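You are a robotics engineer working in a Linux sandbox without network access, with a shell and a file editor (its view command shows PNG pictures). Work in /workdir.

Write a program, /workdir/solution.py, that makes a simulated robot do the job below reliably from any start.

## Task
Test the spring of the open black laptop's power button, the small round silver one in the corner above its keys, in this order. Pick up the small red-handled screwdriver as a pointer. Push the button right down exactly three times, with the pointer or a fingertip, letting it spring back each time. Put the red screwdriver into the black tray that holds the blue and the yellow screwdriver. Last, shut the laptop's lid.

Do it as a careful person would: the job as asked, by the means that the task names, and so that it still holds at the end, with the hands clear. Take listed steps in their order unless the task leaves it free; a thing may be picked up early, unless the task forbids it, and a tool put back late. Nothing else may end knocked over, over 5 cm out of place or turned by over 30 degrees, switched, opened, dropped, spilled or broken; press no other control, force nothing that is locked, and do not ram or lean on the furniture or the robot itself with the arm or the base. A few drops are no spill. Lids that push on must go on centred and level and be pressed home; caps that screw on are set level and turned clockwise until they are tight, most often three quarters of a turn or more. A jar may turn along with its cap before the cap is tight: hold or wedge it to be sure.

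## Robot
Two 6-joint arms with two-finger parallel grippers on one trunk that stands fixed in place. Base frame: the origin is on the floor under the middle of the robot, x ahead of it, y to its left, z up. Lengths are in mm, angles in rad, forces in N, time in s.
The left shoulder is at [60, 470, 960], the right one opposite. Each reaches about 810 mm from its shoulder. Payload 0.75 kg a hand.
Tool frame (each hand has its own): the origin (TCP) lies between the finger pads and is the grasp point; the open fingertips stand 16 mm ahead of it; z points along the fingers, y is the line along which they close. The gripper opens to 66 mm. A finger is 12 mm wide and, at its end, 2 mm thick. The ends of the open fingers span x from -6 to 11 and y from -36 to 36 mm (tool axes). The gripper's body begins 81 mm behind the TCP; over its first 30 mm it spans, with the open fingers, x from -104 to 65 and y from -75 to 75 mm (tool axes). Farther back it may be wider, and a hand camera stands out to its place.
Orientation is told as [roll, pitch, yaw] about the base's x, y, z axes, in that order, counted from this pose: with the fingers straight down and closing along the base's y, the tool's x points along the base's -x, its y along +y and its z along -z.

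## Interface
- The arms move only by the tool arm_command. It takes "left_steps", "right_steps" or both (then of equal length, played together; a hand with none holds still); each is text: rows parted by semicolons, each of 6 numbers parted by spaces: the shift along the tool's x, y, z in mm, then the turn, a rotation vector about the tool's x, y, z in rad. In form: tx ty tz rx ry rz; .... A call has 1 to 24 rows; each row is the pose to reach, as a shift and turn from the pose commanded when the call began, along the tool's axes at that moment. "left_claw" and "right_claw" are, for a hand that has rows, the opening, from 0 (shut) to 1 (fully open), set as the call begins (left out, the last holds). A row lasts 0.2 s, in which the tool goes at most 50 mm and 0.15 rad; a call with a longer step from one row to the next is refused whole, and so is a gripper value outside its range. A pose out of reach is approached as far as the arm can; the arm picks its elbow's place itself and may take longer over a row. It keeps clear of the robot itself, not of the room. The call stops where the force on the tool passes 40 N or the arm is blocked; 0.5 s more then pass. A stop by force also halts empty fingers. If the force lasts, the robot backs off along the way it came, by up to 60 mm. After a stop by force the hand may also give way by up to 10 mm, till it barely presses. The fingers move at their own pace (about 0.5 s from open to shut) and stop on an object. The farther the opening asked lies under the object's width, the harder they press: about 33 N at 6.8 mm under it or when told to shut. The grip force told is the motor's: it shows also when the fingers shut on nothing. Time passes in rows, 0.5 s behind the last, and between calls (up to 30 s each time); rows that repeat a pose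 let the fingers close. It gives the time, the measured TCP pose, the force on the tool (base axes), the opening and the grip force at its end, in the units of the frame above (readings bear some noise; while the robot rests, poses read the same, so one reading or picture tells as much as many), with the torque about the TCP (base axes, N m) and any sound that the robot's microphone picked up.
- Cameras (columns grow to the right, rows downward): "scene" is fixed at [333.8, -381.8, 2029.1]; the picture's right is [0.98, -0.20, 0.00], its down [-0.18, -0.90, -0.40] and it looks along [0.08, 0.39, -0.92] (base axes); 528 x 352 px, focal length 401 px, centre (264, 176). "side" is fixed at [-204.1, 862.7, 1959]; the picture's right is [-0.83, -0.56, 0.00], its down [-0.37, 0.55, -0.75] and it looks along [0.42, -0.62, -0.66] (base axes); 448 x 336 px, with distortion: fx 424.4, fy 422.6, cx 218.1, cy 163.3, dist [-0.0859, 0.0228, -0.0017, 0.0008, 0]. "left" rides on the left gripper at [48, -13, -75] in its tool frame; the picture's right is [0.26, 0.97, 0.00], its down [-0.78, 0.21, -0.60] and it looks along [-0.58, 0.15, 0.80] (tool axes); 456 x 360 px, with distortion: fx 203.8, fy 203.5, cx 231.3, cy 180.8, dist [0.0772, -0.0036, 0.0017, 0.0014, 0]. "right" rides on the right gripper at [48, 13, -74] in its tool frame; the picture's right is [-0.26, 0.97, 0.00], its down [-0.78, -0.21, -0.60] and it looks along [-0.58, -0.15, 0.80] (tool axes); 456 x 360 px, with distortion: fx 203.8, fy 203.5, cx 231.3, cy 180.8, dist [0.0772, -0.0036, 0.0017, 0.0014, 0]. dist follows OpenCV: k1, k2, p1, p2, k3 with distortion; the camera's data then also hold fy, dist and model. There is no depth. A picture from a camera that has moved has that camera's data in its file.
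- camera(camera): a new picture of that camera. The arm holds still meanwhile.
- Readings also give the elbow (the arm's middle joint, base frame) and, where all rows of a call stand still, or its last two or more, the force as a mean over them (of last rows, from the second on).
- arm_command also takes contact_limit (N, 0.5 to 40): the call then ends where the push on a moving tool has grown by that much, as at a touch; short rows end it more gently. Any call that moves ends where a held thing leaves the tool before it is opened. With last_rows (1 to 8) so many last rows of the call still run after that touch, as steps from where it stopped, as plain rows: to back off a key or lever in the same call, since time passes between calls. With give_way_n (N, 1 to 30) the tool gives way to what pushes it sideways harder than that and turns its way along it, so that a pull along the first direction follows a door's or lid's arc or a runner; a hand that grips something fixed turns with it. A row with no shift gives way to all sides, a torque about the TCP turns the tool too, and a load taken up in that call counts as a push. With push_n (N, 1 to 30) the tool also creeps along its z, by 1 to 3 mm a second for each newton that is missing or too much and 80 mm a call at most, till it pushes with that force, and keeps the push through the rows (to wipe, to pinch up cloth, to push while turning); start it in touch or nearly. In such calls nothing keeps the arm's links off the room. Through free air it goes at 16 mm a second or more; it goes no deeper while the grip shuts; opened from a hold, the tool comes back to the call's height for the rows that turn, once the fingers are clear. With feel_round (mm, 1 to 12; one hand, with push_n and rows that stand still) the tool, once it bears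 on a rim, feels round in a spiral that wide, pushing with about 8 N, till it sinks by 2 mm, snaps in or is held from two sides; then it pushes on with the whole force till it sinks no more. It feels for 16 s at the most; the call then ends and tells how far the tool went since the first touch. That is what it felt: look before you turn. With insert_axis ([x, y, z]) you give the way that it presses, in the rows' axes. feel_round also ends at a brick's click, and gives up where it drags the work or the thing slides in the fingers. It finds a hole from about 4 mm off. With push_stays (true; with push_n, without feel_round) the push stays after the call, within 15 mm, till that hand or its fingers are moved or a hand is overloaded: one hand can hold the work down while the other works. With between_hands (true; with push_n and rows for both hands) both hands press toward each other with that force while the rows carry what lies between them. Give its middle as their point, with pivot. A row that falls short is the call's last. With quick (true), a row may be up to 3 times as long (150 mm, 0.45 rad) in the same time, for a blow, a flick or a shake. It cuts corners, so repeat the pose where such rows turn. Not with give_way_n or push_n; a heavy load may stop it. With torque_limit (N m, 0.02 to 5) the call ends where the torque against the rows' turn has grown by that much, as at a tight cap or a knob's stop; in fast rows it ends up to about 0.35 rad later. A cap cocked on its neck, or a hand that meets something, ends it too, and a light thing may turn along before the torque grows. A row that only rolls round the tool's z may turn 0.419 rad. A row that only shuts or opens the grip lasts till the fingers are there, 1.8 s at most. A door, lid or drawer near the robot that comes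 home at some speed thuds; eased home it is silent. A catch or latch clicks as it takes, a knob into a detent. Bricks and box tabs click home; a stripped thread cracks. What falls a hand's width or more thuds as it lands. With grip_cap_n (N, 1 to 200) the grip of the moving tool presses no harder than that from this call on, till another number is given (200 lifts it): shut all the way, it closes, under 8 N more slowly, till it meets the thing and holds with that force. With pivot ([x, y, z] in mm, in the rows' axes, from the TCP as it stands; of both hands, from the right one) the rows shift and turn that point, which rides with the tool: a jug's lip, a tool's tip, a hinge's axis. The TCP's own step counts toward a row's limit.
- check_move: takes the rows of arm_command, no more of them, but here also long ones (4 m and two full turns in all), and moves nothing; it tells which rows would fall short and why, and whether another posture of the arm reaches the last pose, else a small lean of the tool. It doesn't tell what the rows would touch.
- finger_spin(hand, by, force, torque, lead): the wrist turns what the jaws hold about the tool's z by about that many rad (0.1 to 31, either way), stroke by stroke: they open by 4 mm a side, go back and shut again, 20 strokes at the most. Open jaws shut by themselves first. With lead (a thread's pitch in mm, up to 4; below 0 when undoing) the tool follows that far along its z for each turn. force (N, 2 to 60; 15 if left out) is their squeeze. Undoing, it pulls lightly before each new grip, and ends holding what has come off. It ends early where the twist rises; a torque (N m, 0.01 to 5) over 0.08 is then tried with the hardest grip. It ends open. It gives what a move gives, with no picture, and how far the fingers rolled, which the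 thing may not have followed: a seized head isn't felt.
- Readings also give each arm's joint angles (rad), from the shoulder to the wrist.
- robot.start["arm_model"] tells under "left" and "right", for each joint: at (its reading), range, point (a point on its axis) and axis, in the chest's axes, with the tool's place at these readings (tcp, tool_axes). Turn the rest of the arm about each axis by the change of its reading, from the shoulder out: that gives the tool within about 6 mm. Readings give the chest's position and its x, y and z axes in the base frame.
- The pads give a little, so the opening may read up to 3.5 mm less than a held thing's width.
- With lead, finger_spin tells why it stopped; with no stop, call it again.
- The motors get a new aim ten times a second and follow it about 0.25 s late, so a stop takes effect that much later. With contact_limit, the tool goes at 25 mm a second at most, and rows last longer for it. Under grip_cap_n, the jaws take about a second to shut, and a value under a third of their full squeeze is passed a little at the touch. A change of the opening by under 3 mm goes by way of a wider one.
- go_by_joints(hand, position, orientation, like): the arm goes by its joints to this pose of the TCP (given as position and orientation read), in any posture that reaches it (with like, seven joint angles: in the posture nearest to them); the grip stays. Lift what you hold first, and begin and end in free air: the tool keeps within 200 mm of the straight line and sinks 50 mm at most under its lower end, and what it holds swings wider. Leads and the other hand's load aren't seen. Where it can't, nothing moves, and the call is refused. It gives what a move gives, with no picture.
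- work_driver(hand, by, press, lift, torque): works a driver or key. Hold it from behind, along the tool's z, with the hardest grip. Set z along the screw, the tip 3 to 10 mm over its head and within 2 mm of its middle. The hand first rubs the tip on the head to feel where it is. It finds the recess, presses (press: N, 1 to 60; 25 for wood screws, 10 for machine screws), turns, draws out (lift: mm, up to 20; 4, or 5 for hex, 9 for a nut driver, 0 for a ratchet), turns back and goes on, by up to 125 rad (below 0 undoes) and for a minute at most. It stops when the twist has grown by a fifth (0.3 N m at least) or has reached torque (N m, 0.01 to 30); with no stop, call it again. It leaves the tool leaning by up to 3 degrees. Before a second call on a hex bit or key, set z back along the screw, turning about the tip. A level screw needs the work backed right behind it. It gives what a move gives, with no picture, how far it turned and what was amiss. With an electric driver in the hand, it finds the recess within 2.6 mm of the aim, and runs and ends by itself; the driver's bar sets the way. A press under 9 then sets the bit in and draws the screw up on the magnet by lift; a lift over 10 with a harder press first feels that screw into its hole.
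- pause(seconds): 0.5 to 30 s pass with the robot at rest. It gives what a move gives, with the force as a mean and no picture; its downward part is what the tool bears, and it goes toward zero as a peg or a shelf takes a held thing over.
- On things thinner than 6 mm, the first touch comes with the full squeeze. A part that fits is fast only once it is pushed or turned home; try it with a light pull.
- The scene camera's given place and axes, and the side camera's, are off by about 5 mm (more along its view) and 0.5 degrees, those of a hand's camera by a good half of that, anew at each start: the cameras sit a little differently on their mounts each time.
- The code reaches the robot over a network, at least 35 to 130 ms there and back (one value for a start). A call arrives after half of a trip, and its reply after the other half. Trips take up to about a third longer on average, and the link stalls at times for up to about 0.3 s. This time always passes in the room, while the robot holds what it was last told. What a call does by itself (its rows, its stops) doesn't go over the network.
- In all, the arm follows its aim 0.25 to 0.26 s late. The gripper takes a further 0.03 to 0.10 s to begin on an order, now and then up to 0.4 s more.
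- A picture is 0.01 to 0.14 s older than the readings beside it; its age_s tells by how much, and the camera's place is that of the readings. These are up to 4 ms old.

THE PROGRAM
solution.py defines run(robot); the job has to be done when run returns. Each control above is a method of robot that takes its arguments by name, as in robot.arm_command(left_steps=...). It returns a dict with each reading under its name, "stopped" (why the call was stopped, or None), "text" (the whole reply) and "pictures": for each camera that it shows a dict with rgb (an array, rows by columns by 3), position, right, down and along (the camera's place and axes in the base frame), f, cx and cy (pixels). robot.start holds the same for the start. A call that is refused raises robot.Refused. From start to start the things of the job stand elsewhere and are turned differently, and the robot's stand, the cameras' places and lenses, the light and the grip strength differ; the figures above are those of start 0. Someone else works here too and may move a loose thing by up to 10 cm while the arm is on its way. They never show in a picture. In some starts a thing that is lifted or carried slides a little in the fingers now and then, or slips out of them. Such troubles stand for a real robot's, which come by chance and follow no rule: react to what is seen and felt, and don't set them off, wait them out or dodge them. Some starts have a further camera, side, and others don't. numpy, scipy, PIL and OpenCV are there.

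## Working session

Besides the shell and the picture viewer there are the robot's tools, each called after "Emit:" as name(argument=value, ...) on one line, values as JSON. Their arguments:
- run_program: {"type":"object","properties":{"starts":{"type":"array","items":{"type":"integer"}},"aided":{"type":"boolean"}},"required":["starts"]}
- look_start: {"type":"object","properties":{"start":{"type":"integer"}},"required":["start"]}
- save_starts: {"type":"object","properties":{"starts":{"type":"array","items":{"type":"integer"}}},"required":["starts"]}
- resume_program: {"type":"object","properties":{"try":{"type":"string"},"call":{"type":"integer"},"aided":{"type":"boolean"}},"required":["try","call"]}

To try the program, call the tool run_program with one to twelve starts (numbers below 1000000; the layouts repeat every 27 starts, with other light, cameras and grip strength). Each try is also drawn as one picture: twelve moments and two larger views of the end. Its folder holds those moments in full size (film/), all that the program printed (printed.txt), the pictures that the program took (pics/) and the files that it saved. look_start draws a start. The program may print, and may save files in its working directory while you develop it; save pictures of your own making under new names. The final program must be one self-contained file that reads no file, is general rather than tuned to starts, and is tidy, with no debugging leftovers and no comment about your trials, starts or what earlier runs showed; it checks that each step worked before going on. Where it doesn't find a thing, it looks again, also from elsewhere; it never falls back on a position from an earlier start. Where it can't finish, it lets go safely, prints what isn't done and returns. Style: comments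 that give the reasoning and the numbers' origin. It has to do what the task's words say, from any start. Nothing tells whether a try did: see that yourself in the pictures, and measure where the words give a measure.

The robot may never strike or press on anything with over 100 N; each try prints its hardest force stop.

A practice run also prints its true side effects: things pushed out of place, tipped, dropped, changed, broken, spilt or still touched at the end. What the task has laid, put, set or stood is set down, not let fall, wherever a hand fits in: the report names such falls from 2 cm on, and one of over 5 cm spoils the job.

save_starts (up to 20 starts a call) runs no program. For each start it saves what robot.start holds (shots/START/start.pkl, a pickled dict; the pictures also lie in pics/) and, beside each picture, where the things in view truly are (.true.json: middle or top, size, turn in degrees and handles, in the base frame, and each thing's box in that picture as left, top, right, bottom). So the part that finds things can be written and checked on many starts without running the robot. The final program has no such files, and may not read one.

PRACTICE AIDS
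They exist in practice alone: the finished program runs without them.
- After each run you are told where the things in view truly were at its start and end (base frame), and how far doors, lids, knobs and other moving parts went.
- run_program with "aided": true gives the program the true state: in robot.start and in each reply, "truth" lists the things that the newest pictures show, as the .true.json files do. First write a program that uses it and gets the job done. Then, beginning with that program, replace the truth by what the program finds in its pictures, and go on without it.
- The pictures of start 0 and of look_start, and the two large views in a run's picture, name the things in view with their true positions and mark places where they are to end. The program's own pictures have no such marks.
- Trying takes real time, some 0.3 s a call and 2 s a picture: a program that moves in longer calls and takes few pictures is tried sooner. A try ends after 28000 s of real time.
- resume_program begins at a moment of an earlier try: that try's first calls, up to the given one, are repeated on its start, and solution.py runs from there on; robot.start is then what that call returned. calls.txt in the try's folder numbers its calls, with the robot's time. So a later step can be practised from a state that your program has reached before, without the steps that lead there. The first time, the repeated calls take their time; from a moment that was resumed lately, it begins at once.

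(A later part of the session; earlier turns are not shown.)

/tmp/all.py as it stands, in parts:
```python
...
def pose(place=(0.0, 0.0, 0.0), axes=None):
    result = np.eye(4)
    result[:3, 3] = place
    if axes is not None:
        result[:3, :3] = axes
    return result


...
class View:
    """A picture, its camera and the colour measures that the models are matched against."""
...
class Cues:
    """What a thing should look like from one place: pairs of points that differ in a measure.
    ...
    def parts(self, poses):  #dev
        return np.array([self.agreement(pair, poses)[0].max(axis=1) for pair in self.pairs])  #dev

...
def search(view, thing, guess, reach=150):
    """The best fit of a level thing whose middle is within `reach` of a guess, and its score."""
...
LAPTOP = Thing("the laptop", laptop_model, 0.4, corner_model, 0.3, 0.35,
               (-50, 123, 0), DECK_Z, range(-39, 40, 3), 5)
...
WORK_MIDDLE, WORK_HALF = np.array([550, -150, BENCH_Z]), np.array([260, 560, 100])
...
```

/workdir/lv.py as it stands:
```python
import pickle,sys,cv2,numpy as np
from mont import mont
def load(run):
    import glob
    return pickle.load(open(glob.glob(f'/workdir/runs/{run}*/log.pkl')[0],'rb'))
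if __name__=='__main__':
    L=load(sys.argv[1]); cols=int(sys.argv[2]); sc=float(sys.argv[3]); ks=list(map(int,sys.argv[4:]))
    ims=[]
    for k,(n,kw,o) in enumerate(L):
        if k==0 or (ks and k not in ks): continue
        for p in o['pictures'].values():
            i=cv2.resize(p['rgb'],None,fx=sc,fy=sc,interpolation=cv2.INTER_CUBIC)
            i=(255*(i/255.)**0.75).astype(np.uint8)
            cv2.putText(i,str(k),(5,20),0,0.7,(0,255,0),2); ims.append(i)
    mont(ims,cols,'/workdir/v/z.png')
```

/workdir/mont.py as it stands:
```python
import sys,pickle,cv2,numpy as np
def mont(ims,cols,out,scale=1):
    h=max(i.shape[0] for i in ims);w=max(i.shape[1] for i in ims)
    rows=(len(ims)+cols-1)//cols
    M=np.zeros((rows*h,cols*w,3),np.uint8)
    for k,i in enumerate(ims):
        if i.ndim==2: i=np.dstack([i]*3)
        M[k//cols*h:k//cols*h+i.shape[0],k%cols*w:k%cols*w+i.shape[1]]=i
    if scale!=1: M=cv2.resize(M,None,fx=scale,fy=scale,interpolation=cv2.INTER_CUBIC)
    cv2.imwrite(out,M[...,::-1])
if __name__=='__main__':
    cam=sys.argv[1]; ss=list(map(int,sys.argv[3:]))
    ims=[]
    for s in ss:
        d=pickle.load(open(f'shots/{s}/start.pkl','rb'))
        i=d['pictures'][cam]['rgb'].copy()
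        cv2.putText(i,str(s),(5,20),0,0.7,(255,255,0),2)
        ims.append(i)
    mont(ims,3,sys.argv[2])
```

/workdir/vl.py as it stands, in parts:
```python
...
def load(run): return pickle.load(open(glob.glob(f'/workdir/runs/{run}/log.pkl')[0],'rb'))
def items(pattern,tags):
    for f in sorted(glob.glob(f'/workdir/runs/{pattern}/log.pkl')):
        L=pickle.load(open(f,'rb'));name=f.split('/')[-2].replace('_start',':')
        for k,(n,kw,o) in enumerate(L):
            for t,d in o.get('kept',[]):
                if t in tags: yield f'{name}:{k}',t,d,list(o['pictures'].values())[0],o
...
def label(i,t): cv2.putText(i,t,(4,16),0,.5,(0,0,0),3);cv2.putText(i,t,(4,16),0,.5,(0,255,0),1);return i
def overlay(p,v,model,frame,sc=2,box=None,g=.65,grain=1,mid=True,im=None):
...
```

View /workdir/runs/028_start212/film.png

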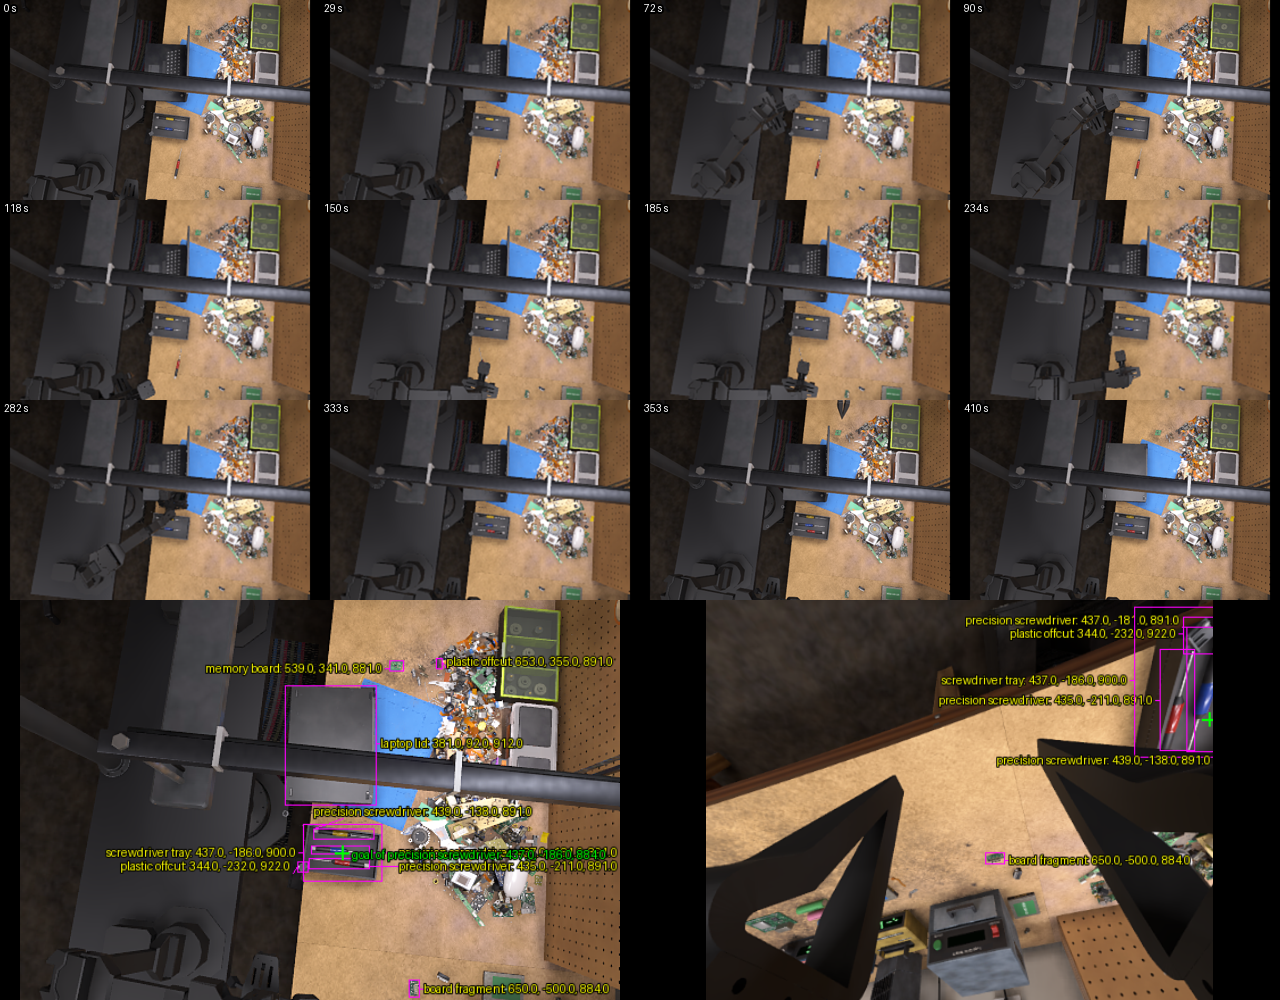

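```bash
cd /workdir; export OMP_NUM_THREADS=1 OPENBLAS_NUM_THREADS=1; grep -E "^\[(4[2-5]|6[1-4]|8[0-3])\]" runs/028_start212/notes.txt | cut -c1-200; grep -l "passed its limit" runs/*/notes.txt; for f in runs/02[1458]*/notes.txt; do grep -B2 -E "\] shut t" $f | awk -v n=${f:5:12} '/stroke/{h=$4} /down/{match($0,/at \[[^]]*\]/); p=substr($0,RSTART,RLENGTH); match($0,/F \[[^]]*\]/); d=substr($0,RSTART,RLENGTH)} /\] shut/{match($0,/F \[[^]]*\].*/); print n,p,"held",h,d,"->",substr($0,RSTART,RLENGTH)}'; done
python - <<'E'
from vl import *
L=load('028_start212')
for k in (44,45,64,83): print(k,L[k][1].keys(),L[k][2]['text'][:900],'\n')
E
```

```text
[43]    stroke 896.70 3.38 0 [-3.0, -0.8, 12.5]
[44]    stroke 896.70 7.37 0 [-4.1, -1.4, 15.2]
[44] down t=163 at [ 429.9 -409.5  896.7] err [0.7 0.7 4.5] ang 0.3 qerr [ 1 -6 -9  3 10  2] bias [-1  7 -6 -2  1 -1] F [-4.1, -1.4, 15.2] gap 30.3
[45]    !! stopped in row 1 (right hand): the force on the tool passed its limit at 40 N (the readings are from after the stop); the commanded pose is now the measured one []
[45] shut t=163 at [ 428.1 -410.6  896.6] err [-1.1 -0.4  4.4] ang 0.9 qerr [-1 -7 -7  3 17 11] bias [-1  7 -6 -2  1 -1] F [-1.4, -0.9, 1.1] gap 23.8
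[62]    stroke 896.70 3.55 0 [-4.1, -0.1, 10.5]
[63]    stroke 896.70 7.54 0 [-8.6, -1.1, 16.6]
[63] down t=198 at [ 427.4 -410.7  896.7] err [ 0.5 -0.1  4.5] ang 0.4 qerr [-3 -6 -8  7 13 -6] bias [-1 12 -8 -3  1  4] F [-8.6, -1.1, 16.6] gap 30.3
[64]    !! stopped in row 1 (right hand): the force on the tool passed its limit at 40 N (the readings are from after the stop); the commanded pose is now the measured one []
[64] shut t=199 at [ 427.4 -410.6  896.8] err [0.5 0.  4.6] ang 0.7 qerr [-5 -6 -8  9 13 -1] bias [-1 12 -8 -3  1  4] F [4.8, 0.7, 2.1] gap 21.8
[81]    stroke 896.60 3.79 0 [-7.4, -0.9, 11.8]
[82]    stroke 896.60 7.27 0 [-9.1, -1.0, 16.3]
[82] down t=234 at [ 428.4 -410.9  896.6] err [ 0.3 -0.5  4.3] ang 0.6 qerr [-1 -7 -7  0  9  8] bias [ -1  13 -10  -3  -2   3] F [-9.1, -1.0, 16.3] gap 30.3
[83] shut t=235 at [ 425.7 -411.8  896.5] err [-2.4 -1.4  4.2] ang 1.0 qerr [-1 -7 -5 -2 21 11] bias [ -1  13 -10  -3  -2   3] F [-11.3, -1.3, 21.0] gap 11.9
runs/028_start212/notes.txt
021_start0/n at [ 651.2 -332.   900.2] held 4.53 F [-25.6, -7.0, 0.7] -> F [-26.2, -6.1, 1.2] gap 12.0
021_start12/ at [ 578.5 -339.8  896.4] held 6.79 F [7.9, 2.2, 12.7] -> F [1.7, 1.4, 12.1] gap 11.7
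021_start2/n at [ 525.7 -424.2  896.5] held 6.92 F [-11.9, -2.0, 8.3] -> F [-11.8, 1.0, 9.1] gap 11.7
021_start7/n at [ 541.6 -432.7  895.2] held 5.45 F [3.0, 0.1, 11.5] -> F [-9.7, -1.7, 6.3] gap 12.2
024_start42/ at [ 553.9 -403.8  896.5] held 6.14 F [1.0, -0.2, 10.3] -> F [-3.9, -1.5, 9.7] gap 11.7
024_start44/ at [ 443.9 -456.4  896.1] held 6.79 F [-11.6, -1.5, 11.4] -> F [-5.7, -0.3, 11.3] gap 11.6
024_start44/ at [ 450.6 -436.4  896.3] held 6.78 F [-6.5, -0.5, 12.1] -> F [-8.4, 0.1, 9.9] gap 12.0
024_start45/ at [ 604.7 -358.6  896.3] held 7.56 F [-18.5, -4.4, 5.5] -> F [-0.1, -1.2, 8.0] gap 11.8
024_start48/ at [ 580.5 -437.8  897. ] held 5.90 F [-3.5, -0.1, 11.4] -> F [7.4, 2.2, 13.8] gap 11.6
024_start50/ at [ 489.6 -408.8  896.1] held 8.57 F [-6.6, -0.7, 10.3] -> F [-9.5, -1.5, 11.3] gap 12.0
024_start51/ at [ 558.5 -496.7  896.1] held 5.20 F [4.1, -0.7, 12.0] -> F [2.0, 1.8, 8.6] gap 12.1
024_start52/ at [ 565.5 -385.7  896.4] held 6.92 F [-6.7, -1.5, 9.1] -> F [-8.7, -0.6, 7.3] gap 11.8
024_start65/ at [ 532.2 -419.8  896.6] held 7.23 F [-9.4, -0.4, 7.0] -> F [-11.5, 2.1, 8.1] gap 11.9
024_start67/ at [ 529.2 -437.3  896. ] held 6.71 F [-2.8, -0.1, 10.1] -> F [-3.7, 0.1, 12.0] gap 12.1
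024_start69/ at [ 558.9 -405.7  896.5] held 6.63 F [-15.9, -3.3, 3.5] -> F [-14.9, -4.3, 4.7] gap 11.8
025_start54/ at [ 652.5 -325.1  900.2] held 6.55 F [22.7, 4.9, 14.8] -> F [-13.1, -4.6, 3.9] gap 11.7
025_start56/ at [ 520.1 -424.2  896.3] held 5.35 F [-11.5, -1.5, 6.8] -> F [-9.2, 1.3, 8.7] gap 11.7
025_start57/ at [ 615.2 -290.5  897.4] held 4.57 F [12.3, 2.1, 13.7] -> F [-6.2, -2.9, 9.1] gap 12.1
025_start58/ at [ 658.  -310.1  900.2] held 7.02 F [-0.7, 0.1, 7.9] -> F [1.9, -0.6, 7.6] gap 12.0
025_start58/ at [ 582.9 -377.4  896.1] held 5.86 F [-23.9, -5.6, 4.1] -> F [-13.7, -4.0, 5.6] gap 12.0
025_start60/ at [ 478.8 -253.5  897.2] held 6.57 F [-11.5, -7.3, 7.0] -> F [-13.7, -4.2, 8.2] gap 11.9
025_start62/ at [ 581.7 -459.4  896.1] held 7.41 F [-3.1, -0.7, 12.2] -> F [-8.5, -1.4, 7.4] gap 12.2
025_start64/ at [ 523.8 -249.6  895.4] held 7.66 F [0.4, -1.3, 11.6] -> F [-8.3, -4.3, 9.5] gap 11.8
025_start66/ at [ 576.4 -340.6  896.3] held 8.19 F [-9.6, -0.3, 9.8] -> F [-7.4, -0.4, 11.5] gap 11.8
025_start66/ at [ 393.4 -316.4  904.8] held 5.79 F [2.5, 0.8, 22.7] -> F [-2.9, -2.4, 15.4] gap 12.2
025_start68/ at [ 489.3 -269.   896.8] held 7.98 F [-11.2, -5.3, 8.8] -> F [-1.3, -0.5, 9.0] gap 12.0
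025_start73/ at [ 425.3 -497.1  896.7] held 7.24 F [-0.1, -0.2, 14.9] -> F [-14.1, -3.4, 10.8] gap 12.0
025_start74/ at [ 583.9 -360.7  895.7] held 5.13 F [2.1, 0.0, 11.6] -> F [11.4, 2.1, 16.2] gap 11.9
028_start209 at [ 582.8 -360.8  895.9] held 5.04 F [16.2, 3.2, 14.7] -> F [-15.1, -2.5, 3.0] gap 11.9
028_start212 at [ 429.9 -409.5  896.7] held  F [-4.1, -1.4, 15.2] -> F [-1.4, -0.9, 1.1] gap 23.8
028_start212 at [ 427.4 -410.7  896.7] held  F [-8.6, -1.1, 16.6] -> F [4.8, 0.7, 2.1] gap 21.8
028_start212 at [ 428.4 -410.9  896.6] held 7.27 F [-9.1, -1.0, 16.3] -> F [-11.3, -1.3, 21.0] gap 11.9
028_start215 at [ 386.  -447.7  896.5] held 4.96 F [-5.6, 0.1, 12.5] -> F [-9.8, -0.4, 17.1] gap 12.0
028_start226 at [ 447.1 -195.1  895.8] held 6.76 F [-9.2, -6.9, 7.4] -> F [-7.7, -5.0, 7.7] gap 11.9
028_start227 at [ 437.6 -382.9  896.6] held 7.54 F [-12.4, -3.7, 11.9] -> F [-10.0, 1.0, 11.8] gap 12.0
028_start76/ at [ 562.9 -452.7  896.4] held 4.99 F [0.6, -0.9, 9.1] -> F [-16.5, -1.4, 4.1] gap 11.9
44 dict_keys(['right_steps']) clock: 162.6
left_position: [300.0, 470.3, 1158.4]
left_orientation: [0.002, 0.01, 0.002]
left_force: [-0.4, -0.4, -0.1]
left_torque: [-0.01, -0.02, 0.03]
left_finger_gap: 66.0
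left_gripper_force: 0.1
left_joint angles: [0.0, -0.335, 0.0, 1.585, -0.002, 1.904, 0.0]
left_elbow: [17.0, 470.1, 1263.0]
right_position: [429.9, -409.5, 896.7]
right_orientation: [-0.003, -0.002, 2.002]
right_force: [-4.1, -1.4, 15.2]
right_torque: [-0.12, 0.19, -0.04]
right_finger_gap: 30.3
right_gripper_force: 0.3
right_joint angles: [0.161, 0.183, 0.0, 1.902, 0.003, 1.052, -1.845]
right_elbow: [172.0, -452.0, 1244.1]
right joints allow a turn about the tool's z of: [4.887, -1.222]
chest position: [-0.4, 0.3, 960.0]
chest axes: [[1.0, 0.0, 0.0002], [0.0, 1.0, -0.0002], [-0.0002, 0.0002, 1.0]] 

45 dict_keys(['right_steps', 'right_claw']) clock: 163.4
left_position: [300.0, 470.3, 1158.4]
left_orientation: [0.002, 0.01, 0.002]
left_force: [0.4, -0.5, -0.5]
left_mean force: [-0.16, 0.42, -0.47]
left_torque: [0.0, -0.04, 0.02]
left_finger_gap: 66.0
left_gripper_force: 0.2
left_joint angles: [0.0, -0.335, 0.0, 1.585, -0.002, 1.904, 0.0]
left_elbow: [17.0, 470.1, 1263.0]
right_position: [428.1, -410.6, 896.6]
right_orientation: [0.003, -0.005, 1.993]
right_force: [-1.4, -0.9, 1.1]
right_mean force: [-6.63, -0.27, 17.88]
right_torque: [0.0, 0.34, -0.05]
right_finger_gap: 23.8
right_gripper_force: 0.1
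right_joint angles: [0.159, 0.182, 0.0, 1.904, 0.003, 1.059, -1.836]
right_elbow: [170.8, -451.8, 1244.1]
right joints allow a turn about the tool's z of: [4.887, -1.222]
chest position: [-0.2, 0.1, 960.0]
chest axes: [[1.0, 0.0, 0.0], [0.0, 1.0, 0.0], [0.0, 0.0, 1.0]]
stops so far: 1, the hardest at 40 N
stopped in row 1 (right h 

64 dict_keys(['right_steps', 'right_claw']) clock: 198.9
left_position: [300.0, 470.3, 1158.4]
left_orientation: [0.002, 0.01, 0.002]
left_force: [-0.6, -0.2, -0.2]
left_mean force: [0.46, -0.34, 0.33]
left_torque: [0.01, -0.03, 0.01]
left_finger_gap: 66.0
left_gripper_force: 0.0
left_joint angles: [0.0, -0.335, 0.0, 1.585, -0.002, 1.904, 0.0]
left_elbow: [17.0, 470.1, 1263.0]
right_position: [427.4, -410.6, 896.8]
right_orientation: [-0.004, -0.007, 1.974]
right_force: [4.8, 0.7, 2.1]
right_mean force: [-9.86, -1.38, 16.86]
right_torque: [0.03, 0.28, -0.05]
right_finger_gap: 21.8
right_gripper_force: 0.0
right_joint angles: [0.155, 0.176, 0.0, 1.913, 0.009, 1.051, -1.824]
right_elbow: [169.9, -453.0, 1245.1]
right joints allow a turn about the tool's z of: [4.887, -1.222]
chest position: [-0.2, 0.2, 960.0]
chest axes: [[1.0, 0.0, 0.0], [0.0, 1.0, -0.0001], [0.0, 0.0001, 1.0]]
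stops so far: 2, the hardest at 40 N
stopped in row 1  

83 dict_keys(['right_steps', 'right_claw']) clock: 235.4
left_position: [300.0, 470.3, 1158.4]
left_orientation: [0.002, 0.01, 0.002]
left_force: [1.2, 0.3, -0.5]
left_mean force: [0.11, 0.02, 0.02]
left_torque: [-0.03, 0.0, 0.01]
left_finger_gap: 66.0
left_gripper_force: 0.0
left_joint angles: [0.0, -0.335, 0.0, 1.585, -0.002, 1.904, 0.0]
left_elbow: [17.0, 470.1, 1263.0]
right_position: [425.7, -411.8, 896.5]
right_orientation: [0.01, -0.002, 1.946]
right_force: [-11.3, -1.3, 21.0]
right_mean force: [-10.86, -1.81, 19.98]
right_torque: [-0.22, 0.52, -0.1]
right_finger_gap: 11.9
right_gripper_force: 32.9
right_joint angles: [0.159, 0.178, 0.0, 1.911, -0.002, 1.061, -1.789]
right_elbow: [169.9, -452.0, 1244.9]
right joints allow a turn about the tool's z of: [4.712, -1.222]
chest position: [-0.6, 0.3, 960.0]
chest axes: [[1.0, 0.0, 0.0005], [0.0, 1.0, -0.0002], [-0.0005, 0.0002, 1.0]]
stops so far: 2, the hardest at 40 N 
```

```bash
cd /workdir; export OMP_NUM_THREADS=1 OPENBLAS_NUM_THREADS=1
cat > t25.py <<'E'
from vl import *
# false laptop fits: last fixed pictures of runs (lid shut), global search
for f in sorted(glob.glob('runs/02[48]*/log.pkl')):
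    L=pickle.load(open(f,'rb')); ks=[k for k,x in enumerate(L) if x[0]=='camera'][-2:]; line=f[5:17]
    for k in ks:
        if k<len(L)-3: continue
        cam=L[k][1]['camera']; v=View(L[k][2]['pictures'][cam]); fr,sc=search(v,LAPTOP,pose(WORK_MIDDLE-LAPTOP.middle),550)
        line+=f' | {cam} {sc:.2f} {fr[:2,3].round()} {Cues(v,laptop_model,fr,1).parts(fr[None])[:,0]}'
    print(line,flush=True)
E
timeout 500 python t25.py
```

```text
024_start42/ | scene 0.16 [ 806. -144.] [0.2  0.15 0.1 ] | side 0.13 [ 783. -245.] [0.12 0.15 0.11]
024_start44/ | scene 0.14 [818. -10.] [0.12 0.12 0.2 ] | side 0.10 [ 780. -330.] [0.05 0.08 0.2 ]
024_start45/ | scene 0.20 [ 797. -279.] [0.16 0.26 0.15] | side 0.14 [ 529. -324.] [0.15 0.16 0.08]
024_start48/ | scene 0.14 [ 682. -245.] [0.17 0.11 0.16] | side 0.12 [810. -73.] [0.09 0.1  0.21]
024_start50/ | scene 0.17 [ 761. -160.] [0.23 0.16 0.1 ] | side 0.11 [ 778. -259.] [0.07 0.13 0.13]
024_start51/ | scene 0.18 [ 802. -179.] [0.19 0.16 0.18] | side 0.10 [ 831. -199.] [0.09 0.15 0.06]
024_start52/ | scene 0.15 [ 742. -256.] [0.14 0.07 0.29] | side 0.12 [ 765. -314.] [0.07 0.1  0.21]
024_start65/ | scene 0.16 [ 842. -130.] [0.2  0.18 0.08] | side 0.11 [798. 240.] [0.14 0.07 0.12]
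024_start67/ | scene 0.17 [ 631. -302.] [0.13 0.22 0.14] | side 0.10 [ 558. -209.] [0.02 0.01 0.35]
024_start69/ | scene 0.16 [ 621. -273.] [0.12 0.21 0.16] | side 0.11 [ 763. -330.] [0.06 0.14 0.15]
028_start209 | scene 0.14 [721. 144.] [0.17 0.12 0.15]
028_start212 | scene 0.19 [834.  64.] [0.16 0.18 0.25]
028_start215 | scene 0.17 [822. -63.] [0.24 0.15 0.1 ]
028_start226 | scene 0.16 [817. 112.] [0.16 0.18 0.14]
028_start227 | scene 0.15 [ 886. -329.] [0.17 0.2  0.04]
028_start76/ | scene 0.18 [ 811. -119.] [0.22 0.16 0.16]
```

```bash
cd /workdir; export OMP_NUM_THREADS=1 OPENBLAS_NUM_THREADS=1; grep -v stroke runs/025_start66/notes.txt | cut -c1-170 | sed -n 18,75p; python tr.py '025_start66'; python lv.py 028_start212 2 1.5 41 60 85 12
```

```text
[10]    off 3.05
[11] homing 12 t=37 at [ 576.  -340.6  904.5] err [-0.8  1.6  0.4] ang 0.3 qerr [ 3 -2  1  0 -3 -2] bias [ 1 -2  3 -2 -4 -1] F [5.2, 1.7, 7.1] gap 30.1
[12]    locate the red screwdriver 0.59 [ 568.8 -308.4  883. ] [  0.8   0.9 -75.6]
[12]    grip True (35.00 0 0 0 30.00 21.77)
[12]    off 2.43
[15] down t=42 at [ 576.4 -340.6  896.3] err [-1.1  1.7  4.5] ang 0.3 qerr [ 2 -5 -6  5  8  2] bias [ 1 -1  1 -2 -2 -1] F [-9.6, -0.3, 9.8] gap 30.4
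[16] shut t=43 at [ 575.5 -341.   896.2] err [-2.   1.3  4.4] ang 0.5 qerr [ 1 -3 -6  7 15  2] bias [ 1 -1  1 -2 -2 -1] F [-7.4, -0.4, 11.5] gap 11.8
[19]    held 0.54 [32.7 -2.1 13.2] [-0.3  0.8] [54. 54.]
[20] sight the laptop 0.57 [441.8 -24.4 905.6] 3.94
[20] pointer (61 31 -35 10.68)
[20] travel right 4 2.72 [ 385.6 -103.8 1006.5]
[24] homing 110 t=66 at [ 384.6 -106.2 1004.3] err [-1.  -2.4 -2.2] ang 0.6 qerr [  0  -4  11   1 -10 -10] bias [ 1  1 -3 -3  2  3] F [-9.6, -9.9, 0.2] gap 11.8
[25]    held 0.61 [32.8 -0.9 14. ] [-0.1 -0.4] [61. 63. 63.]
[25]    locate the laptop 0.54 [428.9 -12.5 904.9] [0.9 1.5 4.2]
[25]    cap [-37.9 -96.8  66.3]
[25]    off 15.49
[25] pointer (61 28 -25 9.71)
[26] homing 90 t=70 at [384.9 -84.4 994.5] err [-1.2 -0.8 -0.7] ang 0.3 qerr [ 1 -3  3 -7 -5  2] bias [ 0  2 -4  0  4  2] F [-10.2, -10.0, -0.5] gap 11.8
[27]    held 0.65 [32.8 -0.8 13.9] [-0.1 -0.4] [65. 66. 66.]
[27]    locate the laptop 0.62 [430.8 -12.6 907.5] [1.1 1.4 4.2]
[27]    cap [-42.1 -70.8  51.2]
[27]    off 3.41
[28] homing 50 t=74 at [402.8 -53.5 976.2] err [ 0.4 -2.  -2.8] ang 0.6 qerr [ -1   1   7  10  -8 -15] bias [ 1  1 -7 -4  7  8] F [-9.1, -11.8, 2.0] gap 11.8
[29]    held 0.63 [32.9 -0.9 13.8] [-0.1 -0.4] [63. 64. 63.]
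[29]    locate the laptop 0.58 [431.7 -13.9 907.7] [1.2 1.1 4.1]
[29]    cap [-22.1 -40.4  32.8]
[29]    off 1.45
[30] homing 20 t=78 at [414.1 -30.2 963.9] err [ 0.3 -1.7 -1.2] ang 0.7 qerr [  1  -1   3   6 -10 -11] bias [ 0  2 -8 -6 11 12] F [-9.1, -11.8, 2.8] gap 11.8
[31]    held 0.61 [32.9 -0.7 13.7] [-0.2 -0.3] [61. 61. 61.]
[31]    locate the laptop 0.54 [432.1 -14.3 907.9] [1.3 1.  4.1]
[31]    cap [ -9.3 -17.8  20.1]
[31]    off 1.64
[32] homing 0 t=81 at [422.2 -12.3 955.6] err [ 0.7  0.  -0.4] ang 0.3 qerr [ -3   4  -5 -23   4  23] bias [ 1  0 -6 -6 10  3] F [-10.3, -13.8, 2.1] gap 11.8
[33]    held 0.58 [32.6 -0.6 13.7] [-0.1 -0.4] [58. 58. 58.]
[33]    locate the laptop 0.52 [432.  -15.6 907.6] [1.2 1.2 3.9]
[33]    cap [ 0.1  0.9 12. ]
[33]    off 1.67
[34]    !! None ['heard: click']
[34] pressed 1 [1.  1.3 0.3]
[35] lifted 1 [0.6 1.7 8.8]
[36] homing 0 t=87 at [419.7 -13.9 953.8] err [-2.1 -0.1 -1.8] ang 0.6 qerr [  1   0   1 -29   1  21] bias [ 1  0 -7  5 10 -6] F [12.2, 13.9, -8.4] gap 11.8
[37]    held 0.59 [33.  -0.6 13.4] [-0.1  0. ] [59. 60. 60.]
[37]    locate the laptop 0.54 [431.4 -15.7 907.2] [1.2 1.1 3.8]
[37]    cap [-1.9 -1.3 10.5]
[37]    off 1.70
[38]    !! None ['heard: click']
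[38] pressed 2 [-2.2 -2.9  0.6]
[39] lifted 2 [-2.9 -2.2 11. ]
[40] homing 0 t=93 at [421.  -12.9 956.7] err [-0.1  0.4  1.4] ang 0.5 qerr [ 1  1 -3 -9  1 -1] bias [ 1  0 -5  9 10 -5] F [-6.5, -8.4, 4.1] gap 11.8
[41]    held 0.57 [32.8 -1.  13.1] [-0.1  0.4] [57. 57. 57.]
[41]    locate the laptop 0.53 [431.7 -15.5 907.3] [1.2 1.1 3.8]
[41]    cap [-0.5 -0.8 13.6]
[41]    off 0.66
[42]    !! None ['heard: click']
[42] pressed 3 [ 0.6 -1.3  0.6]
[43] lifted 3 [ 0.9 -0.2 10.6]
[45]    laying (0 0 0 17.40)
[45] travel right 3 -16.76 [ 385.1 -318.9 1005.5]
025_start66 56:RED [-167   86    4]; 62:tray [-2  3  0]; 62:screwd [-6  8  0]; 62:screwd [-7 10  0]; 76:screwd [ 9 -4  0]; 87:RED [-2  3 -1]; 114:lid [-101   -8 -105]
```

View /workdir/v/z.png

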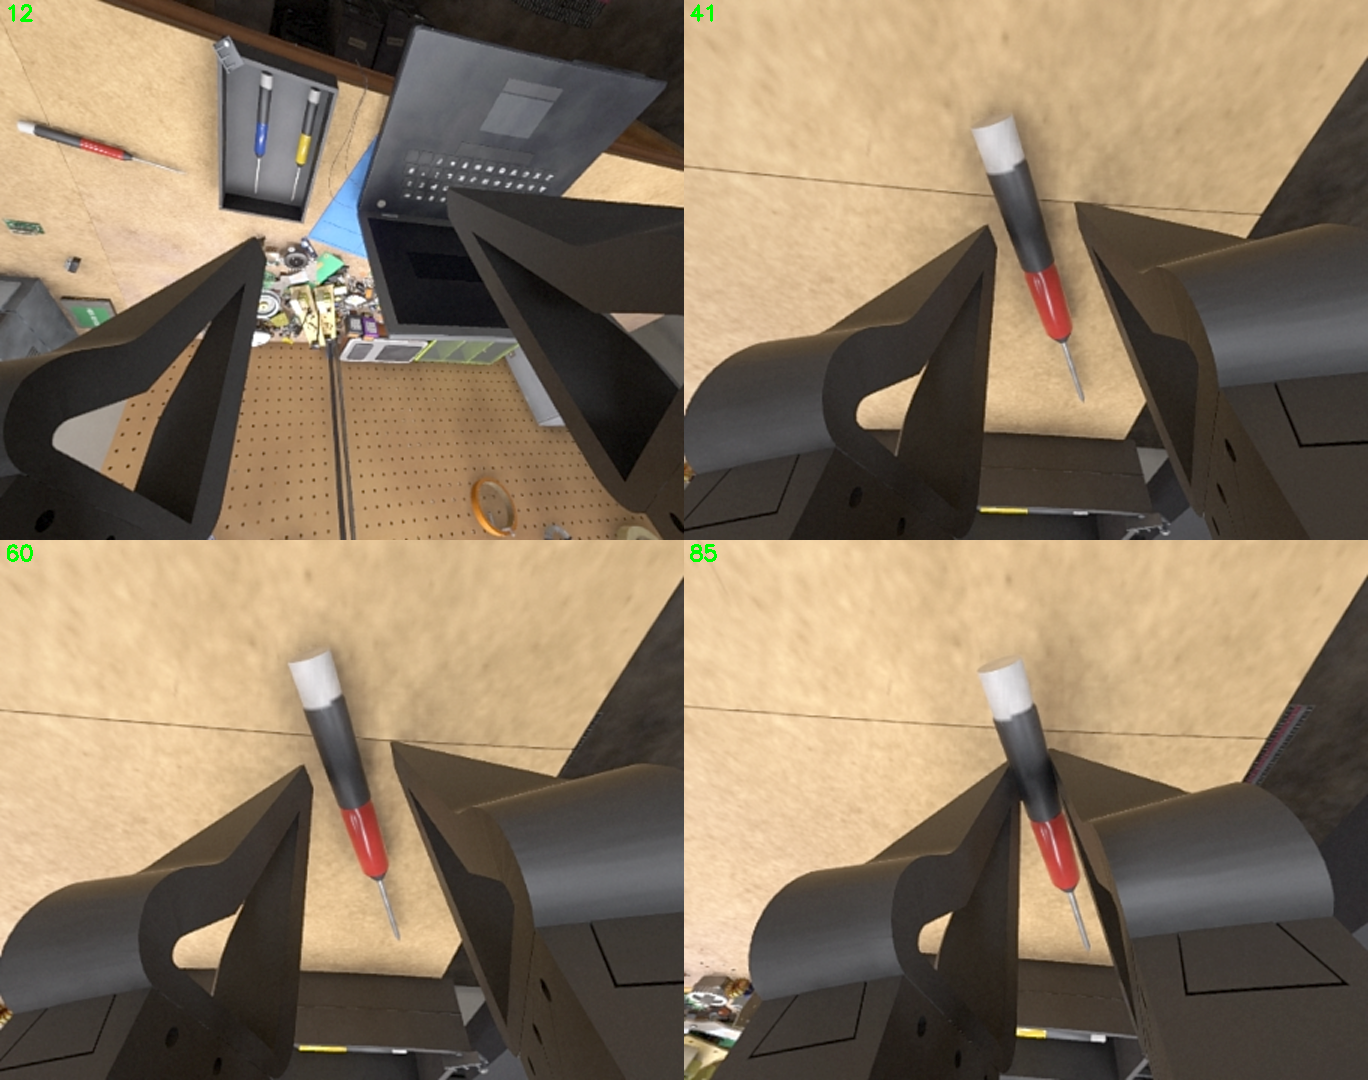

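```bash
cd /workdir; export OMP_NUM_THREADS=1 OPENBLAS_NUM_THREADS=1; grep -v stroke runs/025_start66/notes.txt | cut -c1-150 | sed -n '76,150p' | grep -v " off "; python - <<'E'
from vl import *
ims=[]
for n,t,d,p,o in items('025_start66',('stowed',)):
    v=View(p,True); i=overlay(p,v,driver_model,d['found'],2); i=overlay(p,v,walls_model,d['tray'],2,im=i); ims.append(label(i,n))
    print([ (x['name'],x.get('centre')) for x in o['truth'] if 'screwdriver' in x['name']] if isinstance(o.get('truth'),list) else type(o.get('truth')))
mont(ims,2,'v/z.png')
E
```

```text
[47] homing 100 t=110 at [ 381.9 -318.3 1006.1] err [-3.2  0.6  0.6] ang 0.2 qerr [ 3 -4  4  4  5  0] bias [-1  2 -7  2  6  1] F [-14.2, -4.8, -8.2] g
[48]    held 0.55 [33.4 -1.8 12.6] [0.1 1.1] [55. 57. 57.]
[48]    locate the tray 0.56 [ 418.7 -286.3  874.5] [-0.6  1.6 34.2]
[48]    laying (0 0 0 17.92)
[48]    laying (0 0 0 17.92)
[49] homing 55 t=114 at [ 387.9 -320.1  954.5] err [-0.8 -0.9  1.5] ang 0.2 qerr [-1 -1 -4 -1  9 -4] bias [ 0  2 -5  2  2  2] F [0.8, 1.3, 6.2] gap 11
[50]    held 0.62 [33.8 -1.3 12.7] [-0.   1.1] [62. 62. 63.]
[50]    locate the tray 0.53 [ 420.2 -285.5  874.1] [ 0.2  1.9 34. ]
[50]    laying (0 0 0 17.60)
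[50]    laying (0 0 0 17.60)
[51] homing 20 t=117 at [ 389.8 -318.2  918.1] err [-1.1  0.3  0.3] ang 0.4 qerr [ 0  1 -3  5  5  0] bias [ 0  2 -4  2  0  2] F [2.6, 0.7, 6.3] gap 11
[52]    held 0.62 [33.5 -1.2 12.9] [-0.1  1. ] [62. 63. 63.]
[52]    locate the tray 0.53 [ 421.3 -285.1  873.8] [-0.9  2.1 34.2]
[52]    laying (0 0 0 17.61)
[52]    laying (0 0 0 17.61)
[55] down t=123 at [ 389.9 -319.   900.1] err [-1.8 -1.   2.6] ang 0.5 qerr [-1 -3 -5 -1 18 -3] bias [ 0  3 -6  1  1  3] F [-10.9, -5.9, 6.7] gap 11.8
[56]    held 0.62 [33.6 -1.1 12.2] [-0.2  2.3] [62. 62. 62.]
[56]    locate the tray 0.48 [ 421.8 -285.3  873.8] [-0.3  2.1 34.1]
[56] inside [-79.5 -11.2  13.8] [ 74.4 -10.8   9.1]
[60] look_at [ 422.5 -285.   873.8] 300 75 0
[60] travel right 2 -5.63 [ 392.9 -394.1 1069.7]
[62] inspect 0.53 [ 428.2 -268.6  869. ]
[62] stowed 0.69
[62] inside [-96.1 -14.8  12.1] [ 57.9 -14.7  13.4]
[63] sight the red screwdriver 0.68 [ 375.2 -337.3  886.3] 35.18
[63]    grip True (35.00 0 -12 0 30.00 5.28)
[63] travel right 2 -22.67 [ 390.5 -298.2  995.1]
[64] homing 100 t=143 at [ 389.  -299.5  993.3] err [-1.5 -1.3 -1.8] ang 0.5 qerr [ 0 -1  9 -3 -3  8] bias [-1  7 -8  0  0 -1] F [-12.5, -9.7, -5.4] g
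[65]    locate the red screwdriver 0.70 [ 360.9 -340.2  885.7] [ 0.2  1.4 33.3]
[65]    locate the tray 0.61 [ 421.9 -283.7  873.4] [-1.2  2.5 32.6]
[65]    grip True (35.00 0 0 0 30.00 9.07)
[66] homing 100 t=145 at [ 389.3 -320.3  995.4] err [-0.9  0.7  1. ] ang 0.3 qerr [ 3 -2  1  0 -2  1] bias [-2  8 -8  0  1 -2] F [16.3, 8.9, 3.3] gap 
[67]    locate the red screwdriver 0.68 [ 359.9 -337.9  884.1] [ 0.1  0.9 33.7]
[67]    locate the tray 0.60 [ 416.9 -283.3  873.9] [-1.1  1.7 33.5]
[67]    grip True (35.00 0 0 0 30.00 8.62)
[68] homing 30 t=149 at [ 390.1 -318.1  924.1] err [1.1 0.4 0.9] ang 0.4 qerr [-1  0 -2  2 -4 -3] bias [-1  8 -8  0  3 -2] F [3.3, 0.8, 6.8] gap 29.8
[69]    locate the red screwdriver 0.65 [ 362.  -337.3  885.3] [-0.2  0.9 33.6]
[69]    grip True (35.00 0 0 0 30.00 8.57)
[70] homing 12 t=151 at [ 391.2 -318.4  906.2] err [ 0.1 -0.5 -0. ] ang 0.3 qerr [ 0  3 -3 -5  5  2] bias [-1  7 -6  0  1 -2] F [2.7, 0.3, 9.4] gap 29
[71]    locate the red screwdriver 0.60 [ 362.4 -336.9  886. ] [-0.3  1.4 33.6]
[71]    grip True (35.00 0 0 0 30.00 8.89)
[73] down t=154 at [ 393.4 -316.4  904.8] err [ 1.8  1.1 10.2] ang 0.9 qerr [ -1 -17 -16   0  18   0] bias [-1 10 -3  1 -2 -2] F [2.5, 0.8, 22.7] gap 
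[74] shut t=156 at [ 393.3 -316.8  903.1] err [1.7 0.7 8.5] ang 0.6 qerr [ -1 -13 -14   0  16  -7] bias [-1 10 -3  1 -2 -2] F [-2.9, -2.4, 15.4] gap 1
[76]    held 0.64 [36.9 -1.4 16.3] [0.4 2.3] [64. 64.]
[76]    laying (0 0 0 19.64)
[77] homing 100 t=162 at [ 388.  -314.4 1000.6] err [-1.4 -0.1 -1.3] ang 0.3 qerr [ 1  1  4 -1  1  3] bias [-2 10 -5  1 -2 -3] F [0.4, -0.2, -9.2] gap
[78]    held 0.56 [37.1 -1.9 15.7] [0.4 3.1] [56. 57. 57.]
[78]    locate the tray 0.55 [ 416.8 -283.2  874. ] [-0.1  1.8 33.4]
[78]    laying (0 0 0 19.87)
[78]    laying (0 0 0 19.87)
[79] homing 55 t=165 at [ 389.  -314.   955.8] err [-0.   0.1 -1.2] ang 0.1 qerr [-1  3  0  2 -3 -4] bias [-2  9 -5  1 -1 -2] F [1.1, 3.0, 7.0] gap 11
[80]    held 0.65 [36.9 -1.9 16.3] [0.4 2.2] [65. 66. 66.]
[80]    locate the tray 0.55 [ 418.2 -282.7  874. ] [-1.4  1.8 33.5]
[80]    laying (0 0 0 20.01)
[80]    laying (0 0 0 20.01)
[81] homing 20 t=167 at [ 390.7 -314.1  920.9] err [ 0.3 -0.9 -1.1] ang 0.2 qerr [-1  2  2 -3 -8 -1] bias [-2  8 -6  2  2 -1] F [2.8, 0.0, 7.3] gap 11
[82]    held 0.62 [36.9 -1.6 16.3] [0.3 2.2] [62. 62. 62.]
[82]    locate the tray 0.52 [ 419.4 -282.2  873.8] [-0.6  2.1 33.4]
[82]    laying (0 0 0 19.84)
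[82]    laying (0 0 0 19.84)
[86] down t=174 at [ 390.4 -313.1  903.2] err [-1.4 -0.1  1.3] ang 0.8 qerr [-4  4 -9  6 19 -2] bias [-2  8 -6  2  2 -1] F [-12.7, -6.1, 10.8] gap 11.
[87]    held 0.61 [36.8 -1.6 15.8] [0.1 3.1] [61. 61. 61.]
[87]    locate the tray 0.48 [ 420.  -282.1  873.7] [-0.9  2.1 33.4]
[87] inside [-78.9 -10.9  12.8] [ 75.1 -12.2   8.6]
[91] look_at [ 420.6 -281.6  873.6] 300 75 0
[('precision screwdriver', [424.0, -291.0, 891.0]), ('screwdriver tray', None), ('screwdriver tray', [417.0, -279.0, 900.0]), ('precision screwdriver', [435.0, -305.0, 891.0]), ('precision screwdriver', [404.0, -261.0, 891.0])]
[('precision screwdriver', [423.0, -289.0, 891.0]), ('screwdriver tray', None), ('screwdriver tray', [417.0, -279.0, 900.0]), ('precision screwdriver', [445.0, -310.0, 891.0]), ('precision screwdriver', [404.0, -261.0, 891.0])]
```

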